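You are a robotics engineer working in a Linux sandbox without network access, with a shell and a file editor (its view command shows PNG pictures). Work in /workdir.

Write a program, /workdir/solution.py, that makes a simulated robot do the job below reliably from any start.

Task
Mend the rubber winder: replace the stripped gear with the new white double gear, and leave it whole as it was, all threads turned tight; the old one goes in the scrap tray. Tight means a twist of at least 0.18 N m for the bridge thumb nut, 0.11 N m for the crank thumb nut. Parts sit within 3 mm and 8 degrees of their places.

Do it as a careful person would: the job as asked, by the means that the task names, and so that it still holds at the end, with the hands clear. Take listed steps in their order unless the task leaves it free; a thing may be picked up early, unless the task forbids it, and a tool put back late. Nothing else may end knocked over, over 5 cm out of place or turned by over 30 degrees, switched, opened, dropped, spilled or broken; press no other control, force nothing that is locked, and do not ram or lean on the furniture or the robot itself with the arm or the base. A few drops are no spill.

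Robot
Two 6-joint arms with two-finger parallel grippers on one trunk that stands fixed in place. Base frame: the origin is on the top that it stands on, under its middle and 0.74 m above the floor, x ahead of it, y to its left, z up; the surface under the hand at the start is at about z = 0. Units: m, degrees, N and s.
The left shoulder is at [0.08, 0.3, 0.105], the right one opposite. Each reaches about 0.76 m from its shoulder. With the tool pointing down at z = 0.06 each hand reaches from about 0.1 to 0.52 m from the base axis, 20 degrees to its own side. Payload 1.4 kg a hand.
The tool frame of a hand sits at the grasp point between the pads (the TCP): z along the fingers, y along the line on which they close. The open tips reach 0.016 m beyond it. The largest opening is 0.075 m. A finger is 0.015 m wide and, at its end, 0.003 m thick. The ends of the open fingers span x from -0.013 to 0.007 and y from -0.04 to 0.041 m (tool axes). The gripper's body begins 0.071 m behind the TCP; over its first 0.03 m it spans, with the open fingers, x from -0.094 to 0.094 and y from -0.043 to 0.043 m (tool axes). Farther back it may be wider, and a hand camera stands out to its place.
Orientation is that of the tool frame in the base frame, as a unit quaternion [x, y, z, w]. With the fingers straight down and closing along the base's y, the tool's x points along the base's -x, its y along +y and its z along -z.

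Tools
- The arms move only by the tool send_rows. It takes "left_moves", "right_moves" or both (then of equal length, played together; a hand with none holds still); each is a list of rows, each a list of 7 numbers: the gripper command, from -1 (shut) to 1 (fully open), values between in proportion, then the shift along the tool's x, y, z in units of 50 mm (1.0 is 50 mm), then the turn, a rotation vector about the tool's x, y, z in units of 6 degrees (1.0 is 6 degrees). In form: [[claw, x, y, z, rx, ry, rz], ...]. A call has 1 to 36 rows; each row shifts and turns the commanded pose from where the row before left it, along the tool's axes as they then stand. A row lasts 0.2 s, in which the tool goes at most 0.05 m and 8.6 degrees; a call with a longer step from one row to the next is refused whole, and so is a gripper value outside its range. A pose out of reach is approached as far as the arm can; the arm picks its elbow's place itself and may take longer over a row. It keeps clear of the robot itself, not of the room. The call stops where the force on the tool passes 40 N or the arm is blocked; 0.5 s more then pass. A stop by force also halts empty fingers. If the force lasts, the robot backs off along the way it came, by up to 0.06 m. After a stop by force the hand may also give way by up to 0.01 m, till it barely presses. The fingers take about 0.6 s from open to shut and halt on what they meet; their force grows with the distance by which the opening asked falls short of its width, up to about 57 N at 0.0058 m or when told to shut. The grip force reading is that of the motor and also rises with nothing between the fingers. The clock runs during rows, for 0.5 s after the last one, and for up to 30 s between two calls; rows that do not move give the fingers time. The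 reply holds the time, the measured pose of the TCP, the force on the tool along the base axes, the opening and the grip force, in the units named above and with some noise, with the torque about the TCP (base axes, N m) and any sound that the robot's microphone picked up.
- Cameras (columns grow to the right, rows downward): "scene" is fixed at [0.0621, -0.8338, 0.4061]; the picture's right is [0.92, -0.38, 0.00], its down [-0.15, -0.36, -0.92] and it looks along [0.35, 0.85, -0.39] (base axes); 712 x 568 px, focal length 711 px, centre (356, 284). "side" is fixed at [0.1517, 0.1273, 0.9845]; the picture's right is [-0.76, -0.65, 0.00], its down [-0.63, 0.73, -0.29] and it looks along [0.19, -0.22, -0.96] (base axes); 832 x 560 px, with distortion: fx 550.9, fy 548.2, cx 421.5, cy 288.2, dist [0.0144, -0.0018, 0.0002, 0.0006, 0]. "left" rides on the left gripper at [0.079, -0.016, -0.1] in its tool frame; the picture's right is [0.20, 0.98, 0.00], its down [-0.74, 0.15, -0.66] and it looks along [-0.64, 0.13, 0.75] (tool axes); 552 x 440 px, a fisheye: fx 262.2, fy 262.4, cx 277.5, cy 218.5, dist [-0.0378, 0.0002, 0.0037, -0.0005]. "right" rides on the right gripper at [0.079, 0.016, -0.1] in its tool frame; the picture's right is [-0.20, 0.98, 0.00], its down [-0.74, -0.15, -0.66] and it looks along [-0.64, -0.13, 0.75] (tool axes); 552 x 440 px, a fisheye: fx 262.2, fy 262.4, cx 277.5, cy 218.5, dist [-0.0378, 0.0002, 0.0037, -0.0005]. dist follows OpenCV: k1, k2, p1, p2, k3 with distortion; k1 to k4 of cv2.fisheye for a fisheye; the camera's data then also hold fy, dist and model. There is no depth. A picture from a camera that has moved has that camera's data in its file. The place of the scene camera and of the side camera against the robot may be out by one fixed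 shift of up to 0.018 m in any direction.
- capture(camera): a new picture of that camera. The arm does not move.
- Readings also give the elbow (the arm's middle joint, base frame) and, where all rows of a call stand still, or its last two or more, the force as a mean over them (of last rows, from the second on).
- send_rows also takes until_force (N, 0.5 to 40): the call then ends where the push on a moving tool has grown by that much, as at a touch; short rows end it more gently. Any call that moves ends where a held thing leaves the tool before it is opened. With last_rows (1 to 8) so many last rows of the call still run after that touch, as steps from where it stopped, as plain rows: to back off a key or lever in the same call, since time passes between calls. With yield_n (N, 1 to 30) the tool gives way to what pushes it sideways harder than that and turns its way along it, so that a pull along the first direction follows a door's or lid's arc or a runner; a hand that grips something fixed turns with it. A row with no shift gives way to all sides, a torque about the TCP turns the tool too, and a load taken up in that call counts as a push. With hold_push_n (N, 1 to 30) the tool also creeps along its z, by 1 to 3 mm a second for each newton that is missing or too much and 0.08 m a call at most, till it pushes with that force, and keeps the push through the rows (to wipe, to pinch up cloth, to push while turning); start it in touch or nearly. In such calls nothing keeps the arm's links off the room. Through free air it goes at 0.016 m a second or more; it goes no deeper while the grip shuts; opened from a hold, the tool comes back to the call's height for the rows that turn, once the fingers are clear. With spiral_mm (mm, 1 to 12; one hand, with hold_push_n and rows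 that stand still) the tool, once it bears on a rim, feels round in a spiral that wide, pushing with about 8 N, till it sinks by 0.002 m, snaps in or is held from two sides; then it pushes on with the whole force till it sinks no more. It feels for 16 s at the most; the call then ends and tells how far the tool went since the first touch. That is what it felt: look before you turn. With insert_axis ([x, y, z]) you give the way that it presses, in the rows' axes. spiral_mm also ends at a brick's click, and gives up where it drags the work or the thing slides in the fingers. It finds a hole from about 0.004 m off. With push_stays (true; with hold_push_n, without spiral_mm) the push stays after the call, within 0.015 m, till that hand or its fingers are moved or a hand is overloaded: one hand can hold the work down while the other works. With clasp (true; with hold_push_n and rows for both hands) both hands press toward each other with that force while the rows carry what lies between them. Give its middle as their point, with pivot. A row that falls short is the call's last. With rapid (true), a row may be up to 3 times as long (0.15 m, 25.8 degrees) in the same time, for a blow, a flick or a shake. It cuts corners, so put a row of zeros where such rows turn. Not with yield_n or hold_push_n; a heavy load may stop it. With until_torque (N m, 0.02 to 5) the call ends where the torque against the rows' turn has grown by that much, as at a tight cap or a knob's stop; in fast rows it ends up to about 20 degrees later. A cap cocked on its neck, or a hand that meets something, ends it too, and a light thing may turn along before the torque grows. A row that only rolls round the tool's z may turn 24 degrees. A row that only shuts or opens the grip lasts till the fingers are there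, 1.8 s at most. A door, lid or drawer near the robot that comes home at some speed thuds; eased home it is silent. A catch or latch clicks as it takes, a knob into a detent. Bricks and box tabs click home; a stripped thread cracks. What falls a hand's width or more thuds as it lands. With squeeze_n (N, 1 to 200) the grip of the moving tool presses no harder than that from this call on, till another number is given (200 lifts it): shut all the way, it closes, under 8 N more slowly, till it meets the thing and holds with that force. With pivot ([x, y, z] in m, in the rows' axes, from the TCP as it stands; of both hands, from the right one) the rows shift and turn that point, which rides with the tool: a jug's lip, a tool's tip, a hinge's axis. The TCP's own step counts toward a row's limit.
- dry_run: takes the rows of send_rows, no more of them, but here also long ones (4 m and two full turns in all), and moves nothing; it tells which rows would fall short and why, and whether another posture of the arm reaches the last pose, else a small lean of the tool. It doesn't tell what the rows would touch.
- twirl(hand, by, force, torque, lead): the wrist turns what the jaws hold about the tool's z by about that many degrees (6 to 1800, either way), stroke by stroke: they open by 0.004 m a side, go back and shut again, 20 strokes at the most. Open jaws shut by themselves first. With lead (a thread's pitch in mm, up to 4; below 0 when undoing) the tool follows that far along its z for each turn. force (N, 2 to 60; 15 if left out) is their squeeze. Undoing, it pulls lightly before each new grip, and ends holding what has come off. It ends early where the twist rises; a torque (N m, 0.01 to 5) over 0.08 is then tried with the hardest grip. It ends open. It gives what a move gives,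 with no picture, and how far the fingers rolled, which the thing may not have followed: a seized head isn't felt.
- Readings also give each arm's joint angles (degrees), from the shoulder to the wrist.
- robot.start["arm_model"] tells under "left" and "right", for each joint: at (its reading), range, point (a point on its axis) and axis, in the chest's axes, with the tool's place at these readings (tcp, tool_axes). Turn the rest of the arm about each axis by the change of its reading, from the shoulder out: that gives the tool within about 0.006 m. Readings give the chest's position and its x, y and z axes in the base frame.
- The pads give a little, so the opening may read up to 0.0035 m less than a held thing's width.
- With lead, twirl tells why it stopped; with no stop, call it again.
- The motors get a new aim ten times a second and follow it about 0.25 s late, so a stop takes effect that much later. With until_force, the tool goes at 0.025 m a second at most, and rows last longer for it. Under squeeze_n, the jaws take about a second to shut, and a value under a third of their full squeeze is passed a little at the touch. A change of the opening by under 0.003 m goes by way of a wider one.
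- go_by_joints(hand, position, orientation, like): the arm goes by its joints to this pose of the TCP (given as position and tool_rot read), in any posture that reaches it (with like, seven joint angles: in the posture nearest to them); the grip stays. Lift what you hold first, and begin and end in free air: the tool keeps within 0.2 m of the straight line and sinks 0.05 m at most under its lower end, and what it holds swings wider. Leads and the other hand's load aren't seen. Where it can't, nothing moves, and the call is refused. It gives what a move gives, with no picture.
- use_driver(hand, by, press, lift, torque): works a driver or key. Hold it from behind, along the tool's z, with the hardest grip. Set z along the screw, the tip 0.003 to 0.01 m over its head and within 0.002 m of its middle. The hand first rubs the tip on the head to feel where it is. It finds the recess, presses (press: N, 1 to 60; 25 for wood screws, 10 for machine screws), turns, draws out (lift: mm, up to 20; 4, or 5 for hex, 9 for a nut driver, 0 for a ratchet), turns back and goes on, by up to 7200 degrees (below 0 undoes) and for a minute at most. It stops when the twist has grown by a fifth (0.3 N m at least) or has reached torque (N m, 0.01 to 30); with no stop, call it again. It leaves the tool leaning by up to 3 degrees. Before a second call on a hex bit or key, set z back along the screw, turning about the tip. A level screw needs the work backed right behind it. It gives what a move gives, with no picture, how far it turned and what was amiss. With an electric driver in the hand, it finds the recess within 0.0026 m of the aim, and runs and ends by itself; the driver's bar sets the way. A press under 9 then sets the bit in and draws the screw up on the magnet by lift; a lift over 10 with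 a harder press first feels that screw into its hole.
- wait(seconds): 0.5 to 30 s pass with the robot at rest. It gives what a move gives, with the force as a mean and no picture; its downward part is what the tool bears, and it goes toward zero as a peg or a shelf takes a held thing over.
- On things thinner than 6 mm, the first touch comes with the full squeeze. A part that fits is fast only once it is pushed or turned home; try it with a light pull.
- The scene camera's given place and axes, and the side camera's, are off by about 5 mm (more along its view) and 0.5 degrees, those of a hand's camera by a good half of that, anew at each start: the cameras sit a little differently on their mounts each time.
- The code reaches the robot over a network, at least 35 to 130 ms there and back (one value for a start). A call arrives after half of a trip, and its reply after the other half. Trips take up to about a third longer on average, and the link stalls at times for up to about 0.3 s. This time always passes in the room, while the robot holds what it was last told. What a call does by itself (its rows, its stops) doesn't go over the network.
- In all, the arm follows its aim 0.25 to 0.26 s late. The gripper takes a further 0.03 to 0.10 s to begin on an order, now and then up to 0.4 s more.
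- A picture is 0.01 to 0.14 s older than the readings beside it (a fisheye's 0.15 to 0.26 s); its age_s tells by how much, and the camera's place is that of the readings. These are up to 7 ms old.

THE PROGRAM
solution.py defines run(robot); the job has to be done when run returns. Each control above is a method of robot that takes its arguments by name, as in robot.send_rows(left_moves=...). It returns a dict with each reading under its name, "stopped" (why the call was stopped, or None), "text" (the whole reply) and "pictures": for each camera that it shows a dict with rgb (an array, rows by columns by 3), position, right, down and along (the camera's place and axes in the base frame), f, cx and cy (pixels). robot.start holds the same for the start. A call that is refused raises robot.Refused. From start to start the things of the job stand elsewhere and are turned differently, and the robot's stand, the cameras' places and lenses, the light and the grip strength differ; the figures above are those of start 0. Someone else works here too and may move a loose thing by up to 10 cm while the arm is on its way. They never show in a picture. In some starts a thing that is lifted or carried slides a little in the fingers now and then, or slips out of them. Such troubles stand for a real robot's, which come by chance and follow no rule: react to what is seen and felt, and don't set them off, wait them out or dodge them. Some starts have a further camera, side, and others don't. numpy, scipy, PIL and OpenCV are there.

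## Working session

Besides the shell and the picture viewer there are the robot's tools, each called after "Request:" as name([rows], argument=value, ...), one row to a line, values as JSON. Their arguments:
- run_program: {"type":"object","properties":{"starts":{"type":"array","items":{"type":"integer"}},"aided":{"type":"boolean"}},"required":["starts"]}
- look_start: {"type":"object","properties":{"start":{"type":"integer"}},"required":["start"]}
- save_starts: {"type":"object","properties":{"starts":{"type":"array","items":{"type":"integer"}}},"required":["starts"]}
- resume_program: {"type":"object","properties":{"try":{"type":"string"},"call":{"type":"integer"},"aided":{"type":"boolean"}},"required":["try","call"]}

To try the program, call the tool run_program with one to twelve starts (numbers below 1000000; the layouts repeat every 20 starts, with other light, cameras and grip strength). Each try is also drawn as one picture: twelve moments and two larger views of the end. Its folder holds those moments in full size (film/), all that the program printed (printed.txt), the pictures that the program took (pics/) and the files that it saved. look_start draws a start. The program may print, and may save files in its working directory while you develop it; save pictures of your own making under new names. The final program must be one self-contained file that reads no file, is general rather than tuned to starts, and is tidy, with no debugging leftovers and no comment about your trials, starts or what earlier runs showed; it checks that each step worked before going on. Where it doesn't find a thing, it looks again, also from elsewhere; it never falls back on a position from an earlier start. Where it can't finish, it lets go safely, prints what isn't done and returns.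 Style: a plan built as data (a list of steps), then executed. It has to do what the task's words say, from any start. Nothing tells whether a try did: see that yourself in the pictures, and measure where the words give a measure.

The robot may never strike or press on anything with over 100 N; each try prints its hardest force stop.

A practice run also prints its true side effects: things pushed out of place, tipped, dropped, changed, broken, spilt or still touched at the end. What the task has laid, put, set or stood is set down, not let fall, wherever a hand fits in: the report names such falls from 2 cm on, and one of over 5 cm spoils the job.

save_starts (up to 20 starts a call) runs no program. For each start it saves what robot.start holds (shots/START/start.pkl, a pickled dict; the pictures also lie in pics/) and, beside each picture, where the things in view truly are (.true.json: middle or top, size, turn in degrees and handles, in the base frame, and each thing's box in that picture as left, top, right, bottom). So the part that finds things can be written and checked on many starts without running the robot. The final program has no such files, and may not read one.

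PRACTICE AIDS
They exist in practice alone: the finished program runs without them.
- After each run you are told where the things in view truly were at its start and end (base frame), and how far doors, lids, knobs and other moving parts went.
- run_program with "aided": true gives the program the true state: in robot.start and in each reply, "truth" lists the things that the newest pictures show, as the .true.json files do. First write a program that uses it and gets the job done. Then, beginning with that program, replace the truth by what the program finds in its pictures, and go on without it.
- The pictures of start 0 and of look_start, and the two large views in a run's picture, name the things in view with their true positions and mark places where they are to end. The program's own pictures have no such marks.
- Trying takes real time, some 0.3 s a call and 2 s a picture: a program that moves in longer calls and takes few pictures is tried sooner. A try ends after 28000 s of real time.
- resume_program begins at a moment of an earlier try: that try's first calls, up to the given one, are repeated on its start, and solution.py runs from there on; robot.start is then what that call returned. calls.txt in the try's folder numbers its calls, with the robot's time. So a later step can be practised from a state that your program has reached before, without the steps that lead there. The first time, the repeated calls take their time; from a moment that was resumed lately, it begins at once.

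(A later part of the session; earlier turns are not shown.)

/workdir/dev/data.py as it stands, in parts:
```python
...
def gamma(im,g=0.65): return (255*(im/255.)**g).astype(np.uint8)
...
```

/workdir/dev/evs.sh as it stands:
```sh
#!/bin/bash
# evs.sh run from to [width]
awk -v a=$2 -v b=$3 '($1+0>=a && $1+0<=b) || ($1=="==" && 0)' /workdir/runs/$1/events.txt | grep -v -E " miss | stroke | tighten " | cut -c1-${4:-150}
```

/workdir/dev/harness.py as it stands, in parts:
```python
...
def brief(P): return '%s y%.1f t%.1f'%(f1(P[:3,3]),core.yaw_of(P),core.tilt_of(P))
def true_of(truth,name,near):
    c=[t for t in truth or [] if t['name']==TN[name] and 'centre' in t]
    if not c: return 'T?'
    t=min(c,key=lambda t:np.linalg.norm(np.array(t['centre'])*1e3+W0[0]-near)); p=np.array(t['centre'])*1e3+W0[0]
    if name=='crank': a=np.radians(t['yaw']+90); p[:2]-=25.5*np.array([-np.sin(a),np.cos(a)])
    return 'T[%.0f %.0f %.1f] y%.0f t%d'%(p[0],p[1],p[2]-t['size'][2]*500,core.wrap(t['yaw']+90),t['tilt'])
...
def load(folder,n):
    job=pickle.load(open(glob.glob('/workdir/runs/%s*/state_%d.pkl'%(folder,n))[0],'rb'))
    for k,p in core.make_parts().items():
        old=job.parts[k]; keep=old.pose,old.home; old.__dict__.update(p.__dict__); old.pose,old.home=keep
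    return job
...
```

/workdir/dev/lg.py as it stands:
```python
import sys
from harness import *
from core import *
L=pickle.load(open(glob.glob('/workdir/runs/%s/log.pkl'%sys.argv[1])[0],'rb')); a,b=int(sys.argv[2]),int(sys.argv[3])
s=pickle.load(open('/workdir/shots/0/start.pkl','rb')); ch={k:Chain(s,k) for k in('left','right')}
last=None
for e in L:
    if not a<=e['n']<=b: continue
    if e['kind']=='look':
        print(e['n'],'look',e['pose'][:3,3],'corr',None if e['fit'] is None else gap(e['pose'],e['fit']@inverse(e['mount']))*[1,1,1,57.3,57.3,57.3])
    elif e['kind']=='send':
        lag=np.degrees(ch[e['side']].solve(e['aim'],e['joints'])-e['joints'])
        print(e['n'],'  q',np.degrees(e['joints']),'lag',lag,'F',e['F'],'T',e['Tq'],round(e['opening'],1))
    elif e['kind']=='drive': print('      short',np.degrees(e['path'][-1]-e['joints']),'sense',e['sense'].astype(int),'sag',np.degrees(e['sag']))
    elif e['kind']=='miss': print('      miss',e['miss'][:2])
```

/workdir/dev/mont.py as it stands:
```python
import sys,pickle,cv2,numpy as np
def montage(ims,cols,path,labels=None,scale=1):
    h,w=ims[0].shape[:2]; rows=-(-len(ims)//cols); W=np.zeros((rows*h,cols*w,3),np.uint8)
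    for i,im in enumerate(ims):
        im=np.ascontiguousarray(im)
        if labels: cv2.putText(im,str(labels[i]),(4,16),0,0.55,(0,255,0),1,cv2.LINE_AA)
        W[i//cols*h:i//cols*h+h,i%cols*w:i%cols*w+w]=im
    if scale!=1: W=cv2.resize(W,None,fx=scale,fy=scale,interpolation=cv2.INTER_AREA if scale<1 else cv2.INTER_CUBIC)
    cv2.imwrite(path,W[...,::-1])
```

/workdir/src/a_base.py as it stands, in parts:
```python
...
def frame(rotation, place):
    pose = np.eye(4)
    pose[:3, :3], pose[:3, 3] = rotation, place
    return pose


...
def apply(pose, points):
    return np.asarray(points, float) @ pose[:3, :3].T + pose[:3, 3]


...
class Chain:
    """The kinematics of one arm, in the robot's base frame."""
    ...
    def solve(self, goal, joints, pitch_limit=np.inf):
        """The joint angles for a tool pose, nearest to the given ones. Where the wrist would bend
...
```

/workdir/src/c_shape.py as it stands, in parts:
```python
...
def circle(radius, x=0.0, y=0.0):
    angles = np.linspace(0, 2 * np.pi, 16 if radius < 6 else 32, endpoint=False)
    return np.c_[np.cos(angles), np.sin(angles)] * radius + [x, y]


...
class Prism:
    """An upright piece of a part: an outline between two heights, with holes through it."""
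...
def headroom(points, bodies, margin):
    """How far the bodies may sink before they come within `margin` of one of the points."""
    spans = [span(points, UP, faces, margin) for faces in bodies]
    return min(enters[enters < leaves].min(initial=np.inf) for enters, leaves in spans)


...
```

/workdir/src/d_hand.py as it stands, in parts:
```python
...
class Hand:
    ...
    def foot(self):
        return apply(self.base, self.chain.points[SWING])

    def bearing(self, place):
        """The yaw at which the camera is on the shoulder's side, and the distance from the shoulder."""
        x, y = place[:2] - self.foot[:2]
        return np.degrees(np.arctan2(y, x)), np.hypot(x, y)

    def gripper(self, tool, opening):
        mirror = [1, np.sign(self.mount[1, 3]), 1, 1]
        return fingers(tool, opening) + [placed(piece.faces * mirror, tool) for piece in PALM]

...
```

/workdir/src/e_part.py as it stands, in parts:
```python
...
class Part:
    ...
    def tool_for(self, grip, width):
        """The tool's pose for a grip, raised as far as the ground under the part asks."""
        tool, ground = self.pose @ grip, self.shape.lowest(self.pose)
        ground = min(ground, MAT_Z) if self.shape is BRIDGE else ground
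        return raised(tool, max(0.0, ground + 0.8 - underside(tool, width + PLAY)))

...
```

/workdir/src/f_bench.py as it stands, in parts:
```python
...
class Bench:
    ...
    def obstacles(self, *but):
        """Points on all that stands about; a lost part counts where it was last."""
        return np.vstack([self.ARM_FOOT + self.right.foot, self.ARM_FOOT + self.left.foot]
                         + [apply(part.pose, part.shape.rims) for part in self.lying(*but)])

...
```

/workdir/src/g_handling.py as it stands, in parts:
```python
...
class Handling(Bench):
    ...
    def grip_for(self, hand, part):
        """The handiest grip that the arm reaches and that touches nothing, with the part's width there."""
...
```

```bash
cd /workdir/dev; cat > t31.py <<'E'
from harness import *
from core import *
for d in sorted(glob.glob('/workdir/runs/020_*')):
    L=pickle.load(open(d+'/log.pkl','rb')); out=[]
    base=[e for e in L if e['kind']=='look' and e['truth']]
    c=[t['centre'] for e in base for t in e['truth'] if t['name']=='winder frame'][0]; W0[0]=-np.array([c[0],c[1],0])*1e3
    for name,y in (('crank nut',-30),('left nut',76),('right nut',-78)):
        E=[e for e in L if e['step']=='unscrew '+name]; s=''
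        ns=0
        for i,e in enumerate(E):
            if e['kind']=='say' and 'stroke' in e['text']: ns+=1; tw=e['twist']
            if e['kind']=='match' and e['colour'] is None and e['part']==name:
                lk=[x for x in E[:i] if x['kind']=='look'][-1]; nx=[x for x in E[i:] if x['kind']=='send'][0]
                t=true_of(lk['truth'],name,np.array([0,y,100])).split()
                s+=' | n%d %s %s dz%.1f'%(ns,t[2][:-1],t[3],nx['pose'][2,3]-e['pose'][2,3])
        out.append(s[:120])
    print(d[-8:],' ## '.join(out))
E
python t31.py; grep -n -A22 "def unscrew" ../src_017/*.py | cut -d- -f3- | cut -c1-140 | tail -14
```

```text
0_start1  | n11 122.0 y151 dz6.1 ##  | n11 95.0 y135 dz0.7 | n12 95.0 y-86 dz0.7 | n13 95.0 y38 dz0.7 | n14 95.0 y38 dz0.8 | n15 95.0 y165 dz0.8 ## 
_start10  | n11 122.0 y137 dz7.9 ##  | n11 96.0 y131 dz11.3 ## 
_start12  | n11 122.0 y137 dz9.1 ##  | n11 95.0 y143 dz4.6 ##  | n18 95.0 y37 dz10.5
_start13  | n11 122.0 y136 dz6.6 ##  | n11 95.0 y148 dz9.1 ##  | n18 95.0 y16 dz7.1
_start15  | n11 122.0 y127 dz9.5 ##  | n11 95.0 y143 dz7.5 ##  | n22 95.0 y115 dz4.5
0_start3  | n11 122.0 y136 dz9.0 ##  | n11 95.0 y141 dz7.4 ##  | n18 95.0 y17 dz9.9
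0_start4  | n11 122.0 y140 dz7.0 ##  | n11 95.0 y130 dz3.4 | n12 95.0 y-21 dz5.4 ##  | n18 95.0 y19 dz10.9
0_start5  | n11 122.0 y136 dz11.5 ##  | n11 95.0 y152 dz9.4 ##  | n18 95.0 y149 dz10.9
0_start6  | n11 122.0 y134 dz7.7 ##  | n11 95.0 y153 dz7.7 ##  | n18 95.0 y151 dz10.3
0_start7  | n11 122.0 y112 dz9.5 ##  | n11 95.0 y112 dz7.5 ##  | n18 95.0 y25 dz5.6
0_start8  | n11 122.0 y138 dz10.0 ##  | n11 95.0 y151 dz10.1 ##  | n18 95.0 y17 dz10.2
0_start9  | n11 122.0 y128 dz9.1 ##  | n11 95.0 y74 dz7.8 ##  | n17 95.0 y118 dz10.7
            if count + 1 >= needed:
                hand.grip(nut.width + 14)
                self.reach_for(hand, nut, (low + high) / 2)
                self.close_on(hand, nut)
                start = hand.pose
                hand.go(raised(start, 9), step=4)
                if hand.pose[2, 3] > start[2, 3] + 4:
                    return
                hand.load = None
        raise Trouble(f"the {nut.name} does not come off")

    def screw(self, nut):
        hand = self.right
        low, high = self.sweep(hand, nut)
```

```bash
cd /workdir; awk '$1+0>=191 && $1+0<=222' runs/020_start1/events.txt | cut -c1-100 | head -30; cd dev;  python lg.py 020_start1 195 200 | cut -c1-190; for d in ../runs/020_*; do echo -n "$(grep -c ' miss ' $d/events.txt) "; done
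```

```text
191 match crank [-29.3 169.3 9.0] y-0.8 t0.0 s0.68 c1.0 T[-29 169 9.5] y-1 t0
194 match left nut [0.0 76.1 94.5] y-0.0 t0.3 s0.84 c1.0 T[0 76 95.0] y163 t0
194    miss [1.6 -1.0] 8.2 011111
195    miss [3.6 1.4] 8.1 001011
196    miss [-1.1 -0.1] 7.9 010101
197    miss [-1.0 -1.3] 7.2 011111
198    miss [1.4 0.4] 7.0 001011
200 match left nut [-0.0 76.1 94.5] y-0.0 t0.3 s0.90 c1.0 T[0 76 95.0] y163 t0
200    miss [-1.1 -0.9] 6.9 000111
201    miss [-2.7 -0.9] 6.5 100111
202    miss [-3.6 -0.9] 6.1 001101
203    miss [-1.7 0.5] 6.4 000101
204    miss [-4.0 -1.6] 6.0 000001
206 match left nut [0.0 76.1 94.5] y-0.0 t0.3 s0.89 c1.0 T[0 76 95.0] y163 t0
206    miss [-2.4 0.1] 5.8 001101
207    miss [-1.8 0.6] 6.0 000101
208    miss [-3.9 -1.2] 6.0 000001
209    miss [-3.5 -1.1] 6.0 000001
210    miss [-3.5 -1.1] 5.8 000001
212 match left nut [-0.0 76.0 94.5] y-0.0 t0.3 s0.91 c1.0 T[0 76 95.0] y163 t0
212    miss [-3.5 -1.3] 5.8 000001
213    miss [-3.2 -1.4] 5.7 000001
214    miss [-3.3 -1.3] 5.7 000001
215    miss [-3.2 -1.5] 5.8 000001
216    miss [-3.1 -1.6] 5.8 000001
220 SAYS stopped in row 10 (right hand): the held thing left the tool; the commanded pose is now the
220 TROUBLE the right arm was stopped: stopped in row 10 (right hand): the held thing left the tool;
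221 match crank [-29.3 169.3 9.0] y-0.8 t0.0 s0.68 c1.0 T[-29 169 9.5] y-1 t0
195   q [ 39.69  30.76  65.55  84.08  88.2  108.17] lag [-0.09  2.15 -1.53  0.36  1.35 -7.9 ] F [-2.1, -1.0, -0.2] T [0.06, 0.03, 0.03] 40.0
      short [-0.11  1.02 -2.6   0.11  0.58 -8.19] sense [0 1 1 1 1 1] sag [-0.    0.22  0.27 -0.24  0.16 -0.33]
      miss [3.58 1.4 ]
196   q [ 39.68  30.68  64.54  83.93  88.79 107.99] lag [ 0.02  0.56 -0.82 -0.12  1.22 -7.91] F [2.2, 1.5, 1.2] T [0.06, 0.04, 0.05] 40.0
      short [ 0.    0.08 -1.59  0.15  0.25 -7.9 ] sense [0 0 1 0 1 1] sag [-0.    0.52 -0.03 -0.2   0.36 -0.63]
      miss [-1.07 -0.07]
197   q [ 39.95  30.02  65.58  82.74  89.15 107.53] lag [-0.25  2.18 -1.27  0.35  0.1  -7.76] F [-0.8, -1.5, -0.4] T [-0.01, -0.05, 0.03] 40.0
      short [-0.27  0.75 -1.04  0.07 -0.36 -7.45] sense [0 1 0 1 0 1] sag [-0.    0.52 -0.34 -0.2   0.45 -0.93]
      miss [-1.01 -1.27]
198   q [ 40.11  30.85  64.81  84.03  89.42 107.52] lag [-0.14  2.55 -1.39  0.47  1.28 -7.77] F [-0.5, 0.3, 1.2] T [0.06, -0.03, 0.03] 40.0
      short [-0.16  0.86 -1.85  0.17  0.22 -7.16] sense [0 1 1 1 1 1] sag [-0.    0.79 -0.34 -0.18  0.45 -1.23]
      miss [1.35 0.36]
199   q [ 40.11  30.93  64.01  84.16  89.85 107.43] lag [ 0.01  0.96 -0.89 -0.31  1.3  -7.83] F [1.0, 1.1, 1.3] T [0.01, 0.04, 0.03] 40.0
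      short [-0.01 -0.08 -1.05 -0.12  0.16 -6.92] sense [0 0 1 0 1 1] sag [-0.    1.09 -0.64 -0.12  0.53 -1.54]
200 look [  0.69  76.29 129.95] corr [-0.33  0.58 -0.28  0.01  0.02 -0.01]
      miss [-1.14 -0.88]
131 22 126 197 199 48 114 182 175 167 48 123 
```

```bash
cd /workdir; python - <<'E'
import pickle
o=pickle.load(open('runs/018_start4/dry.pkl','rb')); print(o[0][-1][:700]); print('--'); print(o[5][-1][:500])
E
cd dev; python - <<'E'
from harness import *
from core import *
s=pickle.load(open('/workdir/shots/0/start.pkl','rb')); ch=Chain(s,'right')
for r,n in (('020_start1',190),('020_start15',None),('016_start0',273),('016_start1',181)):
    L=pickle.load(open('/workdir/runs/%s/log.pkl'%r,'rb'))
    if n is None: n=[e['n'] for e in L if e['kind']=='say' and 'TROUBLE' in e['text']][0]
    print(r,n)
    for e in [e for e in L if e['kind']=='send' and e['n']>=n-2][:5]:
        print('  ',e['n'],'q',np.degrees(e['joints']).round(1),'lag',np.degrees(ch.solve(e['aim'],e['joints'])-e['joints']).round(1))
    D=[e for e in L if e['kind']=='drive' and e['side']=='right']
    print('  sag before',np.degrees([e for e in D if e['n']<n][-1]['sag']).round(1),'end',np.degrees(D[-1]['sag']).round(1))
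E
```

```text
right hand would fall short: row 2 (row 2: the arm would meet the robot's body; short by 0.06 m and 0.0 degrees; no clear posture reaches the last pose from here; it does with the tool turned by [-27.0, 13.0, 0.0] degrees about the base axes)
--
every row is in reach
020_start1 190
   188 q [45.1 43.5 46.2 85.9 88.2  0.2] lag [ 0.2 -1.9  0.8 -0.8  0.1  0. ]
   189 q [39.4 34.3 63.2 83.9 88.7 99.6] lag [-0.2 -1.4  0.9 -0.6  0.4  0.7]
   190 q [ 46.4  43.7  46.4  82.7  87.6 -13.4] lag [  4.9 -10.8  17.5   0.8   0.2 -85.8]
   191 q [46.  43.8 45.3 83.2 87.8 -6.6] lag [ 0.6 -0.2  1.7 -1.  -0.1 -6.8]
   192 q [ 38.6  26.8  64.8  82.   87.6 106.6] lag [ 0.9  5.6 -0.3  2.   1.1 -6.4]
  sag before [ 0.1 -0.1  0.6 -0.5  0.1 -0. ] end [ 2.6  2.6 -2.6  2.2 -2.3 -2.6]
020_start15 406
   404 q [15.  20.2 98.5 59.3 87.5 -1.7] lag [ 1.  -1.3 -1.3  1.4 -0.2  0.6]
   406 q [23.7 13.3 87.  77.2 87.7 -2.1] lag [10.1 -2.9  4.8 -1.4  0.5  1.6]
   407 q [24.3 13.5 86.5 77.8 87.6 -2.1] lag [ 0.5 -0.  -0.4  0.4 -0.1  0.6]
   408 q [18.9 11.5 78.5 86.9 88.9 43.7] lag [0.4 0.  1.  0.9 0.5 0.3]
   410 q [ 30.7  11.6  78.9  86.9  88.8 -44.8] lag [ 0.6 -0.1  0.9  0.6  0.7  0.7]
  sag before [ 1.1  0.2 -0.9  1.  -0.1  0.6] end [ 0.2 -1.6 -1.   1.5  0.3  1.3]
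016_start0 273
   271 q [ 26.8  16.2  85.8  76.   84.2 -46.1] lag [-0.3 -0.1 -2.1  1.5 -0.2 -0.4]
   273 q [ 49.6  11.2 103.1  53.2  89.2  -2.2] lag [0.7 2.8 1.9 1.6 1.3 1.7]
   274 q [49.4 11.2 92.6 65.3 89.2 -2.7] lag [ 0.  -0.9 -1.3  0.4 -0.1 -0. ]
  sag before [-0.2  1.1 -1.2  1.1 -0.1 -0.5] end [-0.2  1.1 -1.2  1.1 -0.1 -0.5]
016_start1 181
   179 q [27.1 25.1 71.3 85.5 88.7 -4. ] lag [-0.2 -0.   1.2 -0.8 -0.  -0.4]
   181 q [10.2 24.9 86.9 62.7 87.7 -0.7] lag [ 0.7  1.4  3.  -0.1  1.5  1.3]
   182 q [10.1 24.5 72.  77.4 87.7 -0.9] lag [-0.1  0.9 -0.1  0.3  0.  -0.1]
  sag before [-0.2 -0.4  0.7 -0.7  0.1 -0.4] end [-0.2 -0.4  0.7 -0.7  0.1 -0.4]
```

```bash
cd /workdir; dev/evs.sh 020_start10 128 171 140; cd dev; python lg.py 020_start10 143 152 | cut -c1-170
```

```text
129 grasp left nut [2.1 77.7 114.4] y0.0 t0.5 s0.86/0.86 slid [0.1 0.0 0.0 0.0 0.0 0.0] op24.5 T[1 77 116.0] y131 t0
131 grasp left nut [202.9 -142.3 37.6] y-41.7 t3.5 s0.86/0.86 slid [0.0 0.0 0.0 -0.0 -0.1 0.0] op24.5 T[201 -142 39.0] y89 t3
132 seat left nut [-0.6 0.2 15.8 0.9 -1.2 0.2] F [-4.0, -0.5, 5.9]
132 TROUBLE something is in the way of the left nut
134 grasp left nut [197.3 -139.1 32.7] y-41.4 t1.1 s0.92/0.92 slid [-0.0 -0.1 0.0 -0.0 -0.1 -0.0] op24.5 T[196 -139 34.0] y89 t1
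136 grasp left nut [198.0 -138.3 35.4] y-41.3 t0.9 s0.93/0.93 slid [0.0 -0.0 0.0 -0.0 -0.0 -0.0] op24.5 T[197 -138 37.0] y89 t1
138 grasp left nut [195.6 -138.3 47.6] y-41.3 t1.5 s0.89/0.89 slid [0.0 0.0 0.0 -0.0 -0.0 -0.0] op24.5 T[195 -138 49.0] y89 t1
138 TROUBLE the left nut does not come free
140 grasp left nut [195.9 -138.1 70.0] y-41.2 t3.5 s0.91/0.91 slid [0.0 -0.0 0.0 -0.0 -0.1 0.0] op24.5 T[194 -138 72.0] y89 t3
142 grasp left nut [206.0 -140.8 51.8] y-41.8 t5.1 s0.87/0.87 slid [-0.0 -0.0 0.0 -0.0 -0.0 0.0] op24.5 T[204 -141 52.0] y89 t5
143 seat left nut [2.0 1.0 22.0 -0.5 -1.5 -0.1] F [-9.4, -1.0, 4.1]
143 TROUBLE something is in the way of the left nut
145 grasp left nut [201.1 -138.8 39.7] y-41.7 t1.6 s0.92/0.92 slid [-0.0 -0.0 -0.0 -0.0 0.1 0.0] op24.5 T[200 -138 41.0] y89 t1
147 grasp left nut [198.8 -138.4 47.0] y-41.7 t2.4 s0.85/0.85 slid [0.0 0.0 0.0 -0.0 -0.0 0.0] op24.5 T[198 -138 48.0] y89 t2
149 grasp left nut [202.3 -137.9 56.3] y-41.6 t4.0 s0.90/0.90 slid [-0.0 0.0 0.0 -0.0 -0.0 -0.0] op24.5 T[201 -138 58.0] y89 t4
149 TROUBLE the left nut does not come free
151 grasp left nut [204.9 -137.5 87.0] y-41.5 t7.3 s0.85/0.85 slid [0.1 0.0 0.0 -0.0 -0.0 -0.0] op24.5 T[203 -137 88.0] y89 t7
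153 grasp left nut [209.8 -136.6 51.6] y-41.5 t6.0 s0.87/0.87 slid [-0.0 -0.0 0.0 -0.0 -0.0 0.0] op24.5 T[208 -137 53.0] y89 t5
156 seat left nut [6.9 2.8 16.9 0.0 -1.8 0.0] F [-6.4, 0.0, 0.9]
156 TROUBLE something is in the way of the left nut
158 grasp left nut [205.5 -138.6 43.8] y-41.6 t2.4 s0.86/0.86 slid [0.0 -0.0 0.0 0.0 -0.0 -0.0] op24.5 T[204 -138 47.0] y89 t2
160 grasp left nut [204.4 -138.1 56.4] y-41.6 t3.7 s0.89/0.89 slid [-0.1 -0.0 0.0 -0.0 -0.0 -0.0] op24.5 T[203 -138 58.0] y89 t3
162 grasp left nut [208.7 -138.0 64.9] y-41.5 t5.2 s0.83/0.83 slid [0.0 0.0 0.0 -0.0 -0.0 0.0] op24.5 T[207 -138 66.0] y89 t5
162 TROUBLE the left nut does not come free
164 grasp left nut [210.3 -137.9 92.2] y-41.2 t9.2 s0.76/0.76 slid [-0.0 -0.0 0.0 -0.0 -0.1 -0.0] op24.5 T[208 -138 93.0] y89 t9
164 STAND UP lean 60 rel 0 left 0
166 grasp left nut [149.3 -209.5 45.0] y-51.4 t6.1 s0.89/0.89 slid [0.0 0.0 0.0 -0.0 -0.0 -0.0] op24.5 T[147 -209 46.0] y79 t6
167 seat left nut [4.4 1.8 5.4 0.1 -2.1 0.5] F [-1.4, 0.0, 0.5]
170 match left nut [143.1 -207.8 9.0] y-51.5 t0.0 s0.94 c1.0 T[143 -208 9.0] y79 t0
143   q [-1.39 55.33 41.   82.87 89.65  0.56] lag [ 0.18  3.34  1.92 -1.89 -0.13 -0.11] F [-9.4, -1.0, 4.1] T [0.14, -0.68, 0.07] 24.5
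      short [-0.02  2.4   1.91 -1.59  0.09 -0.01] sense [0 1 0 0 0 0] sag [ 0.21  0.   -0.   -0.3  -0.22 -0.09]
144   q [-1.06 54.98 39.1  84.78 89.65  0.66] lag [-0.13 -4.2  -0.89  1.67 -0.22 -0.2 ] F [6.0, -1.0, 0.2] T [0.0, 0.06, 0.02] 24.5
      short [-0.32 -3.25 -1.6   1.42 -0.   -0.09] sense [ 0 -1  1  1  0  0] sag [ 0.21  0.   -0.   -0.3  -0.22 -0.09]
145 look [ 200.37 -137.2    59.75] corr [ 0.04 -1.07 -2.19 -0.15  0.32 -0.05]
146   q [-1.15 53.09 40.87 84.33 89.41  0.57] lag [-0.21 -3.62 -2.52  2.12 -0.73 -0.08] F [-0.1, 0.0, -1.6] T [-0.01, -0.02, 0.01] 24.5
      short [-0.16 -2.66 -3.23  1.87  0.08  0.02] sense [-1 -1  1  1 -1  0] sag [ 0.21  0.   -0.   -0.3  -0.22 -0.09]
147 look [ 197.57 -138.27   64.74] corr [ 0.26  0.33  0.17 -0.22 -0.17  0.02]
148   q [-1.23 51.8  40.77 83.77 89.28  0.51] lag [-0.25 -3.43 -3.71  2.68 -0.83 -0.1 ] F [-0.3, -0.7, -1.8] T [0.01, -0.01, -0.02] 24.5
      short [-0.19 -2.48 -3.03  2.43 -0.01 -0.  ] sense [-1 -1 -1  1 -1  0] sag [ 0.21  0.   -0.   -0.3  -0.22 -0.09]
149 look [ 201.32 -138.33   74.54] corr [-0.44  0.88 -0.38  0.04  0.22  0.02]
150   q [-1.11 50.02 36.68 86.54 89.16  0.54] lag [ 0.08 -0.27  1.73 -0.09 -0.09 -0.14] F [5.4, -0.4, 1.0] T [0.01, -0.02, 0.0] 24.5
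      short [-0.12  0.69  1.02 -0.34  0.13 -0.03] sense [ 0 -1  1  1  0  0] sag [ 0.21  0.   -0.   -0.3  -0.22 -0.09]
151 look [ 202.62 -136.14  104.39] corr [-0.3  -0.87  0.34 -0.06 -0.13 -0.08]
152   q [-1.49 51.52 42.55 80.79 87.99  0.31] lag [ 0.19  2.35  1.87 -0.17  1.09  0.21] F [-1.9, -0.3, 0.3] T [0.03, -0.03, 0.05] 24.5
      short [-0.26  1.4   1.16 -0.42  0.71 -0.29] sense [1 1 1 1 1 1] sag [ 0.21  0.   -0.   -0.3  -0.22 -0.09]
```

```bash
cd /workdir; n=$(grep -m1 "missed" runs/020_start4/events.txt | cut -d' ' -f1); awk -v n=$n '$1+0>=n-12 && $1+0<=n+20' runs/020_start4/events.txt | cut -c1-130; cd dev; python lg.py 020_start4 $((n-4)) $n | cut -c1-170
```

```text
285    miss [2.4 -2.3] -0.2 000010
286    miss [0.4 -1.1] -0.2 000000
287 seat old gear [-2.0 1.7 0.3 -0.3 -0.7 0.5] F [-0.7, -4.4, 3.8]
290 match old gear [-101.4 121.6 9.0] y-11.5 t0.0 s0.76 c0.97 T[-102 122 9.0] y-11 t0
290 match spacer [-103.8 20.5 9.0] y-23.8 t0.0 s0.78 c1.0 T[-104 21 9.0] y-22 t0
290 match old gear [-101.4 121.6 9.0] y-11.5 t0.0 s0.76 c0.97 T[-102 122 9.0] y-11 t0
292 match new gear [-108.0 -86.9 9.0] y-132.5 t0.0 s0.86 c0.79 T[-108 -87 9.0] y-132 t0
292    miss [0.1 3.1] 0.4 100000
293    miss [-0.2 1.4] -0.3 000010
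294    miss [0.1 0.7] -0.2 000000
295 match new gear [-108.0 -86.9 9.0] y-132.5 t0.0 s0.86 c0.76 T[-108 -87 9.0] y-132 t0
295    miss [0.8 0.3] -0.3 000000
297 TROUBLE the jaws missed the new gear
298 match spacer [-103.7 20.6 9.0] y-23.8 t0.0 s0.69 c1.0 T[-104 21 9.0] y-22 t0
298 match old gear [-101.4 121.6 9.0] y-11.5 t0.0 s0.76 c0.97 T[-102 122 9.0] y-11 t0
302 INSPECT new gear [-108.   -86.    19.2] of [((0.38), (-108.0), (-86.0), (19.0)), ((0.38), (-108.0), (-86.0), (19.0)), ((0.12),
308 match new gear [-107.9 -86.9 9.0] y47.5 t0.0 s0.83 c1.0 T[-108 -87 9.0] y-132 t0
310 match new gear [-108.0 -86.9 9.0] y47.5 t0.0 s0.87 c0.8 T[-108 -87 9.0] y-132 t0
310    miss [-4.7 8.5] 1.2 100110
311    miss [-3.0 5.8] 0.9 000011
312    miss [-2.6 3.4] 0.0 100100
313    miss [-0.9 3.1] -0.8 000010
314    miss [-1.5 3.2] -0.4 000010
316 match new gear [-108.0 -86.9 9.0] y47.5 t0.0 s0.86 c0.77 T[-108 -87 9.0] y-132 t0
316    miss [-0.6 0.8] -0.5 000000
293   q [  9.58 -12.49 132.56  62.03  86.03  10.2 ] lag [ 1.7   0.41 -1.1   0.05 -0.02  0.8 ] F [-0.1, -0.1, 0.1] T [0.01, 0.0, -0.03] 36.0
      short [ 0.54 -0.14  0.14  0.03  0.01  0.01] sense [1 0 0 0 0 0] sag [ 0.83  0.63 -1.32  0.04 -0.02  0.72]
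      miss [-0.17  1.38]
294   q [  9.36 -12.57 132.6   62.01  85.59   9.97] lag [ 1.32  0.64 -1.28  0.03  0.62  1.02] F [-0.3, 0.4, 0.1] T [0.03, 0.01, -0.06] 36.0
      short [ 0.22  0.08 -0.04  0.01  0.05  0.23] sense [0 0 0 0 1 0] sag [ 1.01  0.63 -1.32  0.04 -0.02  0.72]
      miss [0.07 0.72]
295 look [-96.31 -86.2   53.78] corr [-0.78  0.42 -0.23 -0.01  0.14  0.1 ]
      miss [0.81 0.33]
296   q [  9.13  -6.53 129.65  66.16  85.56   9.58] lag [ 1.32  4.7   1.72 -4.15  0.    1.18] F [-8.4, -1.9, 22.1] T [0.24, -2.8, -0.2] 36.2
      short [ 0.23  3.18  2.95 -4.15  0.03  0.39] sense [0 1 0 0 0 0] sag [ 1.01  0.63 -1.32  0.04 -0.01  0.72]
297   q [ 10.25  -7.06 129.34  65.87  82.66   7.77] lag [-0.02  1.08 -0.92  0.3   2.88  2.6 ] F [-2.4, 5.8, -0.5] T [-0.32, 0.02, 0.56] 0.3
```

```bash
cd /workdir/dev; sed -i "s#'/workdir/runs/%s\*/state_%d.pkl'#'/workdir/runs/%s/state_%d.pkl'#" harness.py; python - <<'E'
from harness import *
from core import *
job=load('020_start4',290); h=job.right; p=job.parts['new gear']
g,w=job.grip_for(h,p); T=p.tool_for(g,w); print(brief(T),w,h.foot,h.bearing(p.middle),T[:3,0])
cam=apply(T,[[94,0,-88],[94,32,-88],[79,16,-100]]); print(cam,np.linalg.norm(cam[:,:2]-h.foot[:2],axis=1))
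print([headroom(job.obstacles(p),[b],4) for b in h.gripper(T,36)])
E
ls ../runs/020_start4/film
```

```text
[-106.0 -87.0 34.1] y-2.5 t170.0 22.5 [-242.29 -128.64   63.81] (np.float64(17.258620861850176), np.float64(140.71057001440647)) [-0.98  0.04  0.17]
[[-183.19  -83.55  137.11]
 [-181.78  -51.58  137.11]
 [-165.64  -68.31  146.33]] [74.34 97.98 97.55]
[np.float64(18.897466716499395), np.float64(inf), np.float64(71.06810637445149), np.float64(inf), np.float64(113.00999652923639)]
00_0s.png
01_46s.png
02_83s.png
03_135s.png
04_191s.png
05_241s.png
06_340s.png
07_426s.png
08_600s.png
09_844s.png
10_938s.png
11_1086s.png
```

```bash
cd /workdir/dev; python - <<'E'
from data import *
import json
ims=[]
s=pickle.load(open('/workdir/shots/0/start.pkl','rb'))
p=s['pictures']['scene']; R=np.array([p['right'],p['down'],p['along']]); o=np.array(p['position'])*1e3
T=frame(Rotation.from_quat(s['right_tool_rot']).as_matrix(),np.array(s['right_position'])*1e3)
def pr(P): l=(P-o)@R.T; return l[:,:2]/l[:,2:]*p['f']+[p['cx'],p['cy']]
c=pr(apply(T,[[0,0,-60]]))[0].astype(int); k=4
im=cv2.resize(gamma(p['rgb'][c[1]-110:c[1]+110,c[0]-130:c[0]+130],0.5),None,fx=k,fy=k,interpolation=cv2.INTER_CUBIC)
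for col,P in (((0,255,0),PALM[0].rims[1][::3,:3]),((255,255,0),Prism(box(94,43),-101,-71).rims[1][::3,:3]),((255,0,0),FINGER_CORNERS*[1,-1,1]-[0,37.5,0])):
    for q in (pr(apply(T,P))-c+[130,110])*k: cv2.circle(im,(int(q[0]),int(q[1])),2 if col[1] else 4,col,-1)
cv2.imwrite('/workdir/pics/m1.png',im[...,::-1])
E
```

```text
(no output)
```

View /workdir/pics/m1.png

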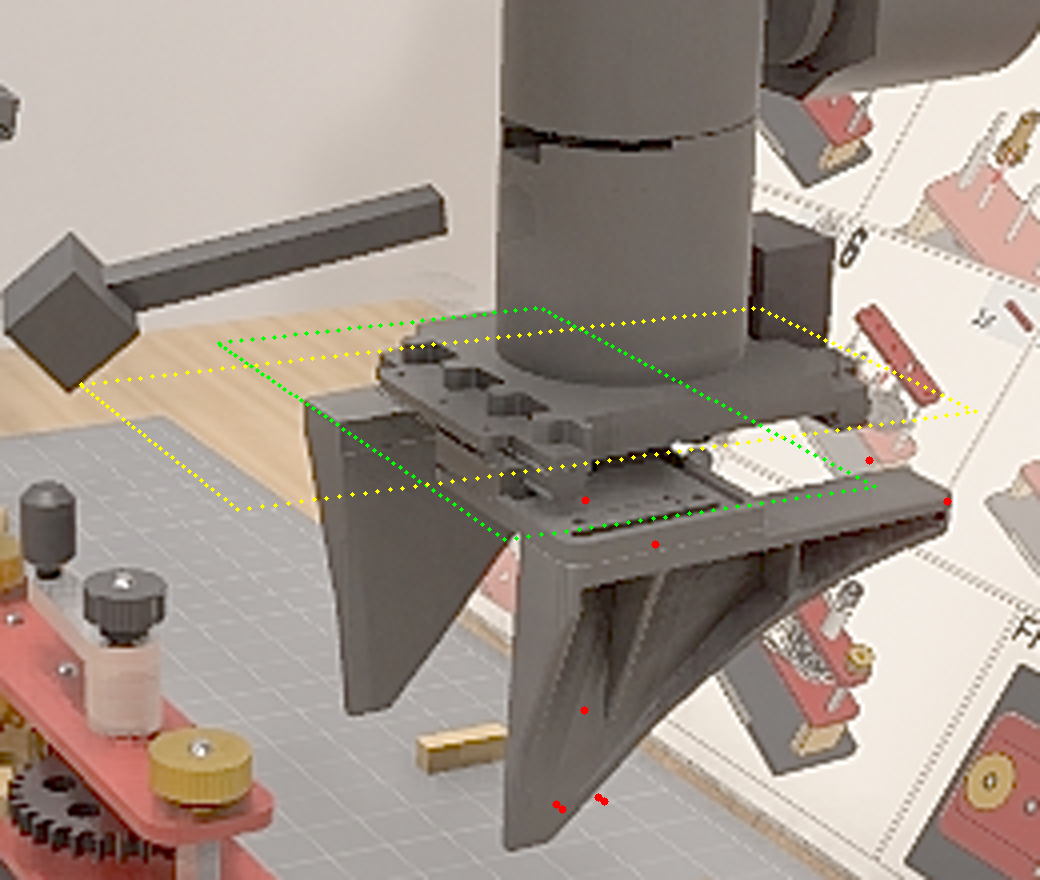

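```bash
cd /workdir; n=$(grep -m1 "does not go" runs/020_start15/events.txt | cut -d' ' -f1); dev/evs.sh 020_start15 $((n-32)) $((n+24)) 135 | grep -v "match frame"
```

```text
581 match left nut [-0.1 75.9 88.8] y0.0 t0.7 s0.94 c1.0 T[0 76 89.0] y118 t0
581 match crank [-29.9 169.1 9.0] y-0.7 t0.0 s0.66 c1.0 T[-30 170 9.5] y0 t0
581 match old gear [-99.3 117.5 9.0] y-2.0 t0.0 s0.78 c1.0 T[-99 118 9.0] y-2 t0
583 match drive gear [-0.1 -30.1 53.0] y0.6 t0.4 s0.65 c0.91 T[0 -30 53.0] y1 t0
585 match crank [-29.8 169.1 9.0] y-0.5 t0.0 s0.61 c1.0 T[-30 170 9.5] y0 t0
587 match crank [-29.8 169.0 9.0] y-0.3 t0.0 s0.62 c1.0 T[-30 170 9.5] y0 t0
590 match crank [-29.8 169.3 9.0] y-0.1 t0.2 s0.63 cNone T[-30 170 9.5] y-1 t0
592 grasp crank [-31.0 167.4 23.6] y-0.2 t0.7 s0.63/0.63 slid [0.0 0.1 0.0 0.1 0.0 -0.1] op18.7 T[-31 168 23.5] y-1 t1
594 grasp crank [-30.4 168.6 32.7] y-0.1 t0.5 s0.68/0.68 slid [0.0 0.0 0.0 0.0 -0.0 -0.0] op18.7 T[-30 169 32.5] y-1 t1
596 grasp crank [-2.2 -32.6 140.2] y0.5 t6.2 s0.59/0.59 slid [0.0 0.0 -0.0 -0.0 0.0 0.1] op18.7 T[-4 -34 141.5] y0 t6
599 grasp crank [-2.9 -32.0 139.9] y0.6 t6.1 s0.59/0.59 slid [0.0 0.0 -0.0 -0.0 0.0 0.0] op18.7 T[-5 -34 141.5] y0 t6
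602 grasp crank [-2.4 -31.5 140.0] y0.6 t6.3 s0.59/0.59 slid [0.0 0.0 0.0 0.0 0.0 0.0] op18.7 T[-5 -32 141.5] y0 t6
604 grasp crank [-1.1 -30.2 111.1] y0.5 t0.3 s0.70/0.70 slid [-0.0 0.0 -0.0 -0.1 0.0 0.1] op18.7 T[-1 -30 110.5] y0 t0
604 probe crank [-1.1 -0.2 7.1 -0.0 0.3 -0.1] F [-5.0, -0.5, 3.6]
605 probe crank [-0.9 0.7 7.0 -0.2 0.6 0.1] F [-3.1, -2.6, 3.7]
606 probe crank [0.3 0.8 7.0 -0.5 0.8 -0.2] F [-2.9, -2.3, 4.6]
607 probe crank [0.1 1.1 7.1 -1.0 1.3 -0.2] F [-1.4, -1.1, 5.8]
608 probe crank [0.2 1.3 7.0 -1.3 1.7 -0.1] F [-2.7, -1.0, 5.4]
609 probe crank [0.0 1.6 7.1 -1.7 2.1 -0.5] F [-1.5, -1.2, 5.6]
611 grasp crank [0.7 -29.3 111.0] y-0.1 t3.4 s0.68/0.68 slid [-0.0 -0.0 -0.0 -0.1 0.0 0.0] op18.7 T[2 -28 109.5] y-1 t4
611 TROUBLE the crank does not go onto its pin
613 grasp crank [0.4 -28.1 128.3] y1.1 t4.7 s0.72/0.72 slid [-0.0 0.0 0.0 -0.0 0.1 -0.0] op18.7 T[2 -26 126.5] y0 t5
615 grasp crank [1.4 -27.2 136.9] y1.0 t4.2 s0.67/0.67 slid [-0.0 -0.0 0.0 -0.0 0.1 -0.0] op18.7 T[2 -26 135.5] y0 t4
617 grasp crank [0.0 -31.3 130.5] y2.2 t5.5 s0.64/0.64 slid [0.0 -0.0 0.0 0.0 0.0 -0.0] op18.7 T[-3 -32 131.5] y1 t6
623 grasp crank [-2.9 -31.4 134.8] y0.9 t5.2 s0.62/0.62 slid [0.0 0.0 0.0 0.0 0.0 0.0] op18.7 T[-5 -32 135.5] y0 t5
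626 grasp crank [-1.6 -30.7 134.7] y1.0 t5.5 s0.60/0.60 slid [-0.0 -0.0 0.0 0.0 0.0 0.0] op18.7 T[-4 -32 135.5] y0 t6
628 grasp crank [-1.4 -31.2 134.5] y1.0 t5.5 s0.62/0.62 slid [-0.0 0.0 0.0 0.0 0.0 0.0] op18.7 T[-4 -32 135.5] y0 t6
630 grasp crank [-0.3 -29.7 111.0] y1.0 t1.0 s0.66/0.66 slid [-0.0 -0.0 -0.0 -0.1 0.0 0.0] op18.7 T[-1 -30 110.5] y0 t1
630 probe crank [-0.3 0.3 7.0 -0.6 -0.8 0.4] F [-2.2, -2.2, 4.1]
631 probe crank [-0.1 0.8 7.0 -1.3 -0.4 -0.5] F [-1.3, -2.3, 8.0]
632 probe crank [0.1 0.7 6.7 -1.9 -0.1 -0.5] F [-2.6, -1.0, 5.1]
633 probe crank [-0.1 0.6 6.8 -2.4 0.2 -0.4] F [-2.5, -2.0, 5.1]
634 probe crank [0.5 0.9 6.7 -3.1 0.4 -0.5] F [-2.6, -2.3, 5.6]
635 probe crank [0.5 0.8 6.8 -3.8 0.5 -0.4] F [-3.2, -2.0, 5.6]
```

```bash
cd /workdir; for s in 5 9 6 7; do echo S$s; awk '/^== screw left nut/{f=1} /^== put_on crank:/{f=0} f' runs/020_start$s/events.txt | grep -E "probe|drive gear|TROUBLE" | cut -c1-110 | awk '{ if ($2=="probe") printf "%s z%s|", $1, $6; else print }' ; echo; done
```

```text
S5
526 match drive gear [-0.1 -29.9 53.0] y-0.2 t0.3 s0.60 c0.91 T[0 -30 53.0] y0 t0
545 z6.9|546 z7.1|547 z6.9|548 z6.9|549 z6.9|550 z6.9|552 TROUBLE the crank does not go onto its pin
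576 z6.9|577 z6.8|578 z6.9|579 z6.8|580 z6.9|581 z6.6|583 TROUBLE the crank does not go onto its pin
594 z6.8|595 z6.8|596 z7.0|597 z6.8|598 z6.5|599 z6.5|601 TROUBLE the crank does not go onto its pin
621 z6.8|622 z6.9|623 z6.8|624 z6.8|625 z6.8|626 z6.8|628 TROUBLE the crank does not go onto its pin
641 z-3.6|642 z4.5|
S9
524 match drive gear [0.0 -29.8 53.0] y-0.3 t0.1 s0.71 c1.0 T[0 -30 53.0] y0 t0
539 z7.1|540 z7.1|541 z2.5|542 z4.5|
S6
568 match drive gear [-0.3 -29.7 53.0] y-0.9 t0.1 s0.71 c1.0 T[0 -30 53.0] y-1 t0
591 z7.0|592 z1.2|593 z4.2|
S7
583 match drive gear [-0.2 -29.8 53.0] y177.6 t0.6 s0.69 c0.96 T[0 -29 53.0] y-2 t0
603 z7.0|604 z7.3|605 z-0.5|606 z4.6|
```

```bash
cd /workdir; n=$(grep "TEST DROP" runs/020_start3/events.txt | tail -1 | cut -d' ' -f1); dev/evs.sh 020_start3 $((n)) 999 125 | grep -v -E "match (frame|crank|left|right|new|bridge)" | head -40; echo; n=$(grep "TEST DROP" runs/020_start12/events.txt | tail -1 | cut -d' ' -f1); dev/evs.sh 020_start12 $((n)) 999 125 | grep -v -E "match (frame|crank|left|old|new|bridge)" | head -44
```

```text
276 TEST DROP spacer
276 TROUBLE the spacer has slipped out
281 INSPECT spacer [-25.12 -59.65  22.7 ] of [((0.26), (6.0), (-134.0), (14.0)), ((0.24), (-25.0), (-60.0), (23.0)), ((0.23),
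287 match spacer [-35.1 -68.6 43.3] y13.0 t67.9 s0.22 c1.0 T[-59 14 9.0] y-19 t0
287 INSPECT spacer [   6. -134.   14.] of [((0.26), (6.0), (-134.0), (14.0)), ((0.23), (104.0), (-120.0), (14.0)), ((0.22), (
293 match spacer [-2.5 -142.7 26.5] y-172.8 t77.7 s0.38 c1.0 T[-59 14 9.0] y-19 t0
297 INSPECT spacer [-27.55  -3.98  22.7 ] of [((0.28), (104.0), (260.0), (14.0)), ((0.28), (-28.0), (-4.0), (23.0)), ((0.26),
303 match spacer [-29.4 -5.2 45.0] y19.9 t71.6 s0.00 c1.0 T[-59 14 9.0] y-19 t0
303 INSPECT spacer [-28.75 -40.52  22.7 ] of [((0.28), (104.0), (260.0), (14.0)), ((0.26), (-29.0), (-41.0), (23.0)), ((0.23)
310 match spacer [-37.1 -67.3 49.9] y48.7 t64.4 s0.31 c1.0 T[-59 14 9.0] y-19 t0
314 INSPECT spacer [-24.28  52.72  22.7 ] of [((0.42), (108.0), (-352.0), (14.0)), ((0.35), (156.0), (178.0), (14.0)), ((0.35
320 match spacer [-29.6 23.8 46.8] y146.8 t70.9 s0.00 c1.0 T[-59 14 9.0] y-19 t0
320 INSPECT spacer [-10.    78.06  70.43] of [((0.42), (108.0), (-352.0), (14.0)), ((0.35), (156.0), (178.0), (14.0)), ((0.35
327 match spacer [7.0 76.1 84.2] y3.4 t66.2 s0.40 c1.0 T[-59 14 9.0] y-19 t0
329 match spacer [3.5 72.6 84.2] y5.0 t66.2 s0.40 c1.0 T[-59 14 9.0] y-19 t0
329 TROUBLE the spacer is not where it was
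334 INSPECT spacer [-34.42 189.39  39.  ] of [((0.23), (-34.0), (189.0), (39.0)), ((0.15), (-48.0), (260.0), (14.0)), ((0.15)
340 match spacer [-34.3 169.5 29.3] y6.9 t71.2 s0.00 c1.0 T[-59 14 9.0] y-19 t0
340 INSPECT spacer [-40. 150.  14.] of [((0.15), (-48.0), (260.0), (14.0)), ((0.15), (-32.0), (382.0), (14.0)), ((0.15), (-2.
347 match spacer [-28.0 165.4 28.9] y-21.6 t20.9 s0.35 c1.0 T[-59 14 9.0] y-19 t0
351 INSPECT spacer [-60.   8.  14.] of [((0.36), (110.0), (-118.0), (14.0)), ((0.28), (-60.0), (8.0), (14.0)), ((0.21), (-92.
357 match spacer [-58.0 16.0 9.1] y-165.1 t16.4 s0.88 c1.0 T[-59 14 9.0] y-19 t0
360 match spacer [-58.1 16.2 9.1] y-164.9 t16.4 s0.66 c1.0 T[-59 14 9.0] y-19 t0
363 match spacer [-57.8 16.4 9.1] y-165.0 t16.4 s0.54 c1.0 T[-59 14 9.0] y-19 t0
365 match spacer [-57.8 16.4 9.1] y-164.3 t16.4 s0.55 c1.0 T[-59 14 9.0] y-19 t0
367 TROUBLE the jaws missed the spacer
373 INSPECT spacer [-25.78  30.89  22.7 ] of [((0.29), (88.0), (-118.0), (14.0)), ((0.21), (158.0), (-120.0), (14.0)), ((0.2)
379 match spacer [-34.1 30.5 43.1] y-166.8 t65.8 s0.28 c1.0 T[-57 12 9.0] y-12 t0
379 INSPECT spacer [-25.78 -55.78  22.7 ] of [((0.29), (88.0), (-118.0), (14.0)), ((0.21), (158.0), (-120.0), (14.0)), ((0.2)
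385 match spacer [-34.0 -68.1 44.0] y142.8 t69.6 s0.59 c1.0 T[-57 12 9.0] y-12 t0
385 TROUBLE the spacer cannot be gripped where it lies
386 TROUBLE the spacer cannot be gripped where it lies
387 TROUBLE the spacer cannot be gripped where it lies

436 TEST DROP right nut
436 TROUBLE the right nut has slipped out
441 INSPECT right nut [  0.   -78.   103.45] of [(1.0, (0.0), (-78.0), (103.0)), ((0.68), (106.0), (-88.0), (16.0)), ((0.58),
447 match right nut [-18.1 -58.5 86.6] y94.3 t92.2 s0.35 c0.0 T[107 -88 9.0] y-132 t180
447 INSPECT right nut [106.   -88.    15.95] of [((0.68), (106.0), (-88.0), (16.0)), ((0.58), (-148.0), (-480.0), (16.0)), ((
454 match right nut [107.2 -88.3 22.9] y55.9 t179.1 s0.85 c1.0 T[107 -88 9.0] y-132 t180
456 match right nut [107.3 -88.3 22.9] y56.1 t179.1 s0.70 c0.85 T[107 -88 9.0] y-132 t180
462 match right nut [107.3 -88.1 22.9] y56.2 t179.1 s0.61 c0.69 T[107 -88 9.0] y-132 t180
467 match right nut [107.4 -88.1 22.9] y56.3 t179.1 s0.61 c0.56 T[107 -88 9.0] y-132 t180
469 match right nut [107.4 -88.1 22.9] y56.4 t179.1 s0.65 c0.66 T[107 -88 9.0] y-132 t180
471 TROUBLE the jaws missed the right nut
476 INSPECT right nut [108.   -88.    15.95] of [((0.65), (108.0), (-88.0), (16.0)), ((0.62), (106.0), (-88.0), (16.0)), ((0.
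482 match right nut [107.2 -88.3 23.0] y-17.8 t179.1 s0.84 c1.0 T[107 -88 9.0] y-132 t180
485 match right nut [107.7 -88.1 23.0] y-17.9 t179.1 s0.72 c1.0 T[107 -88 9.0] y-132 t180
488 match right nut [107.3 -87.8 22.9] y-17.9 t179.1 s0.66 cNone T[107 -88 9.0] y-132 t180
490 grasp right nut [106.7 -87.7 40.4] y-17.9 t179.0 s0.71/0.71 slid [0.1 0.1 -0.0 -0.1 0.1 0.0] op24.1 T[106 -88 27.0] y-132
490 STAND UP lean 55 rel 139 left 84
492 grasp right nut [-93.2 -48.3 42.1] y58.3 t91.2 s0.63/0.63 slid [-0.1 0.1 -0.0 -0.1 -0.0 -0.0] op24.1 T[-91 -55 36.0] y-72
495 seat right nut [6.2 8.1 27.0 -0.4 -2.8 1.3] F [-4.5, 5.8, 21.6]
495 TROUBLE something is in the way of the right nut
497 grasp right nut [-93.5 -50.3 48.0] y153.3 t84.2 s0.67/0.67 slid [-0.1 0.1 -0.0 -0.1 -0.0 -0.0] op24.1 T[-91 -57 42.0] y-6
499 grasp right nut [-93.6 -50.7 47.1] y151.8 t84.6 s0.65/0.65 slid [-0.0 0.0 -0.0 -0.1 -0.0 -0.0] op24.1 T[-91 -57 41.0] y-6
501 grasp right nut [-96.3 -58.4 52.4] y148.0 t83.4 s0.67/0.67 slid [-0.0 -0.0 -0.0 -0.0 -0.0 -0.0] op24.1 T[-94 -65 47.0] y-
501 TROUBLE the right nut does not come free
503 grasp right nut [-97.5 -58.8 80.7] y146.7 t84.0 s0.69/0.69 slid [0.0 0.0 -0.0 -0.1 -0.0 -0.0] op24.1 T[-95 -66 75.0] y-69
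503 STAND UP lean 55 rel 139 left 84
504 SAYS stopped in row 12 (right hand): the arm was blocked (forearm on something outside); the commanded pose is now the me
504 TROUBLE the right arm was stopped: stopped in row 12 (right hand): the arm was blocked (forearm on something outside); th
506 grasp right nut [-96.9 -207.3 108.5] y90.8 t87.2 s0.64/0.64 slid [-0.0 0.0 -0.0 -0.0 0.0 -0.0] op24.1 T[-99 -214 103.0] y
506 STAND UP lean 55 rel 139 left 84
507 SAYS stopped in row 6 (right hand): the arm was blocked (forearm on something outside); the commanded pose is now the mea
507 TROUBLE the right arm was stopped: stopped in row 6 (right hand): the arm was blocked (forearm on something outside); the
509 grasp right nut [-103.5 -234.5 133.6] y61.5 t90.0 s0.65/0.65 slid [0.0 -0.0 -0.0 -0.0 0.0 -0.0] op24.1 T[-107 -241 127.0]
509 STAND UP lean 55 rel 139 left 84
511 grasp right nut [-89.0 -275.6 58.6] y-71.2 t92.9 s0.65/0.65 slid [0.0 0.0 -0.0 -0.0 0.0 -0.0] op24.1 T[-93 -281 52.0] y-1
514 SAYS stopped in row 4 (right hand): the arm was blocked (hand on something outside); the commanded pose is now the measur
```

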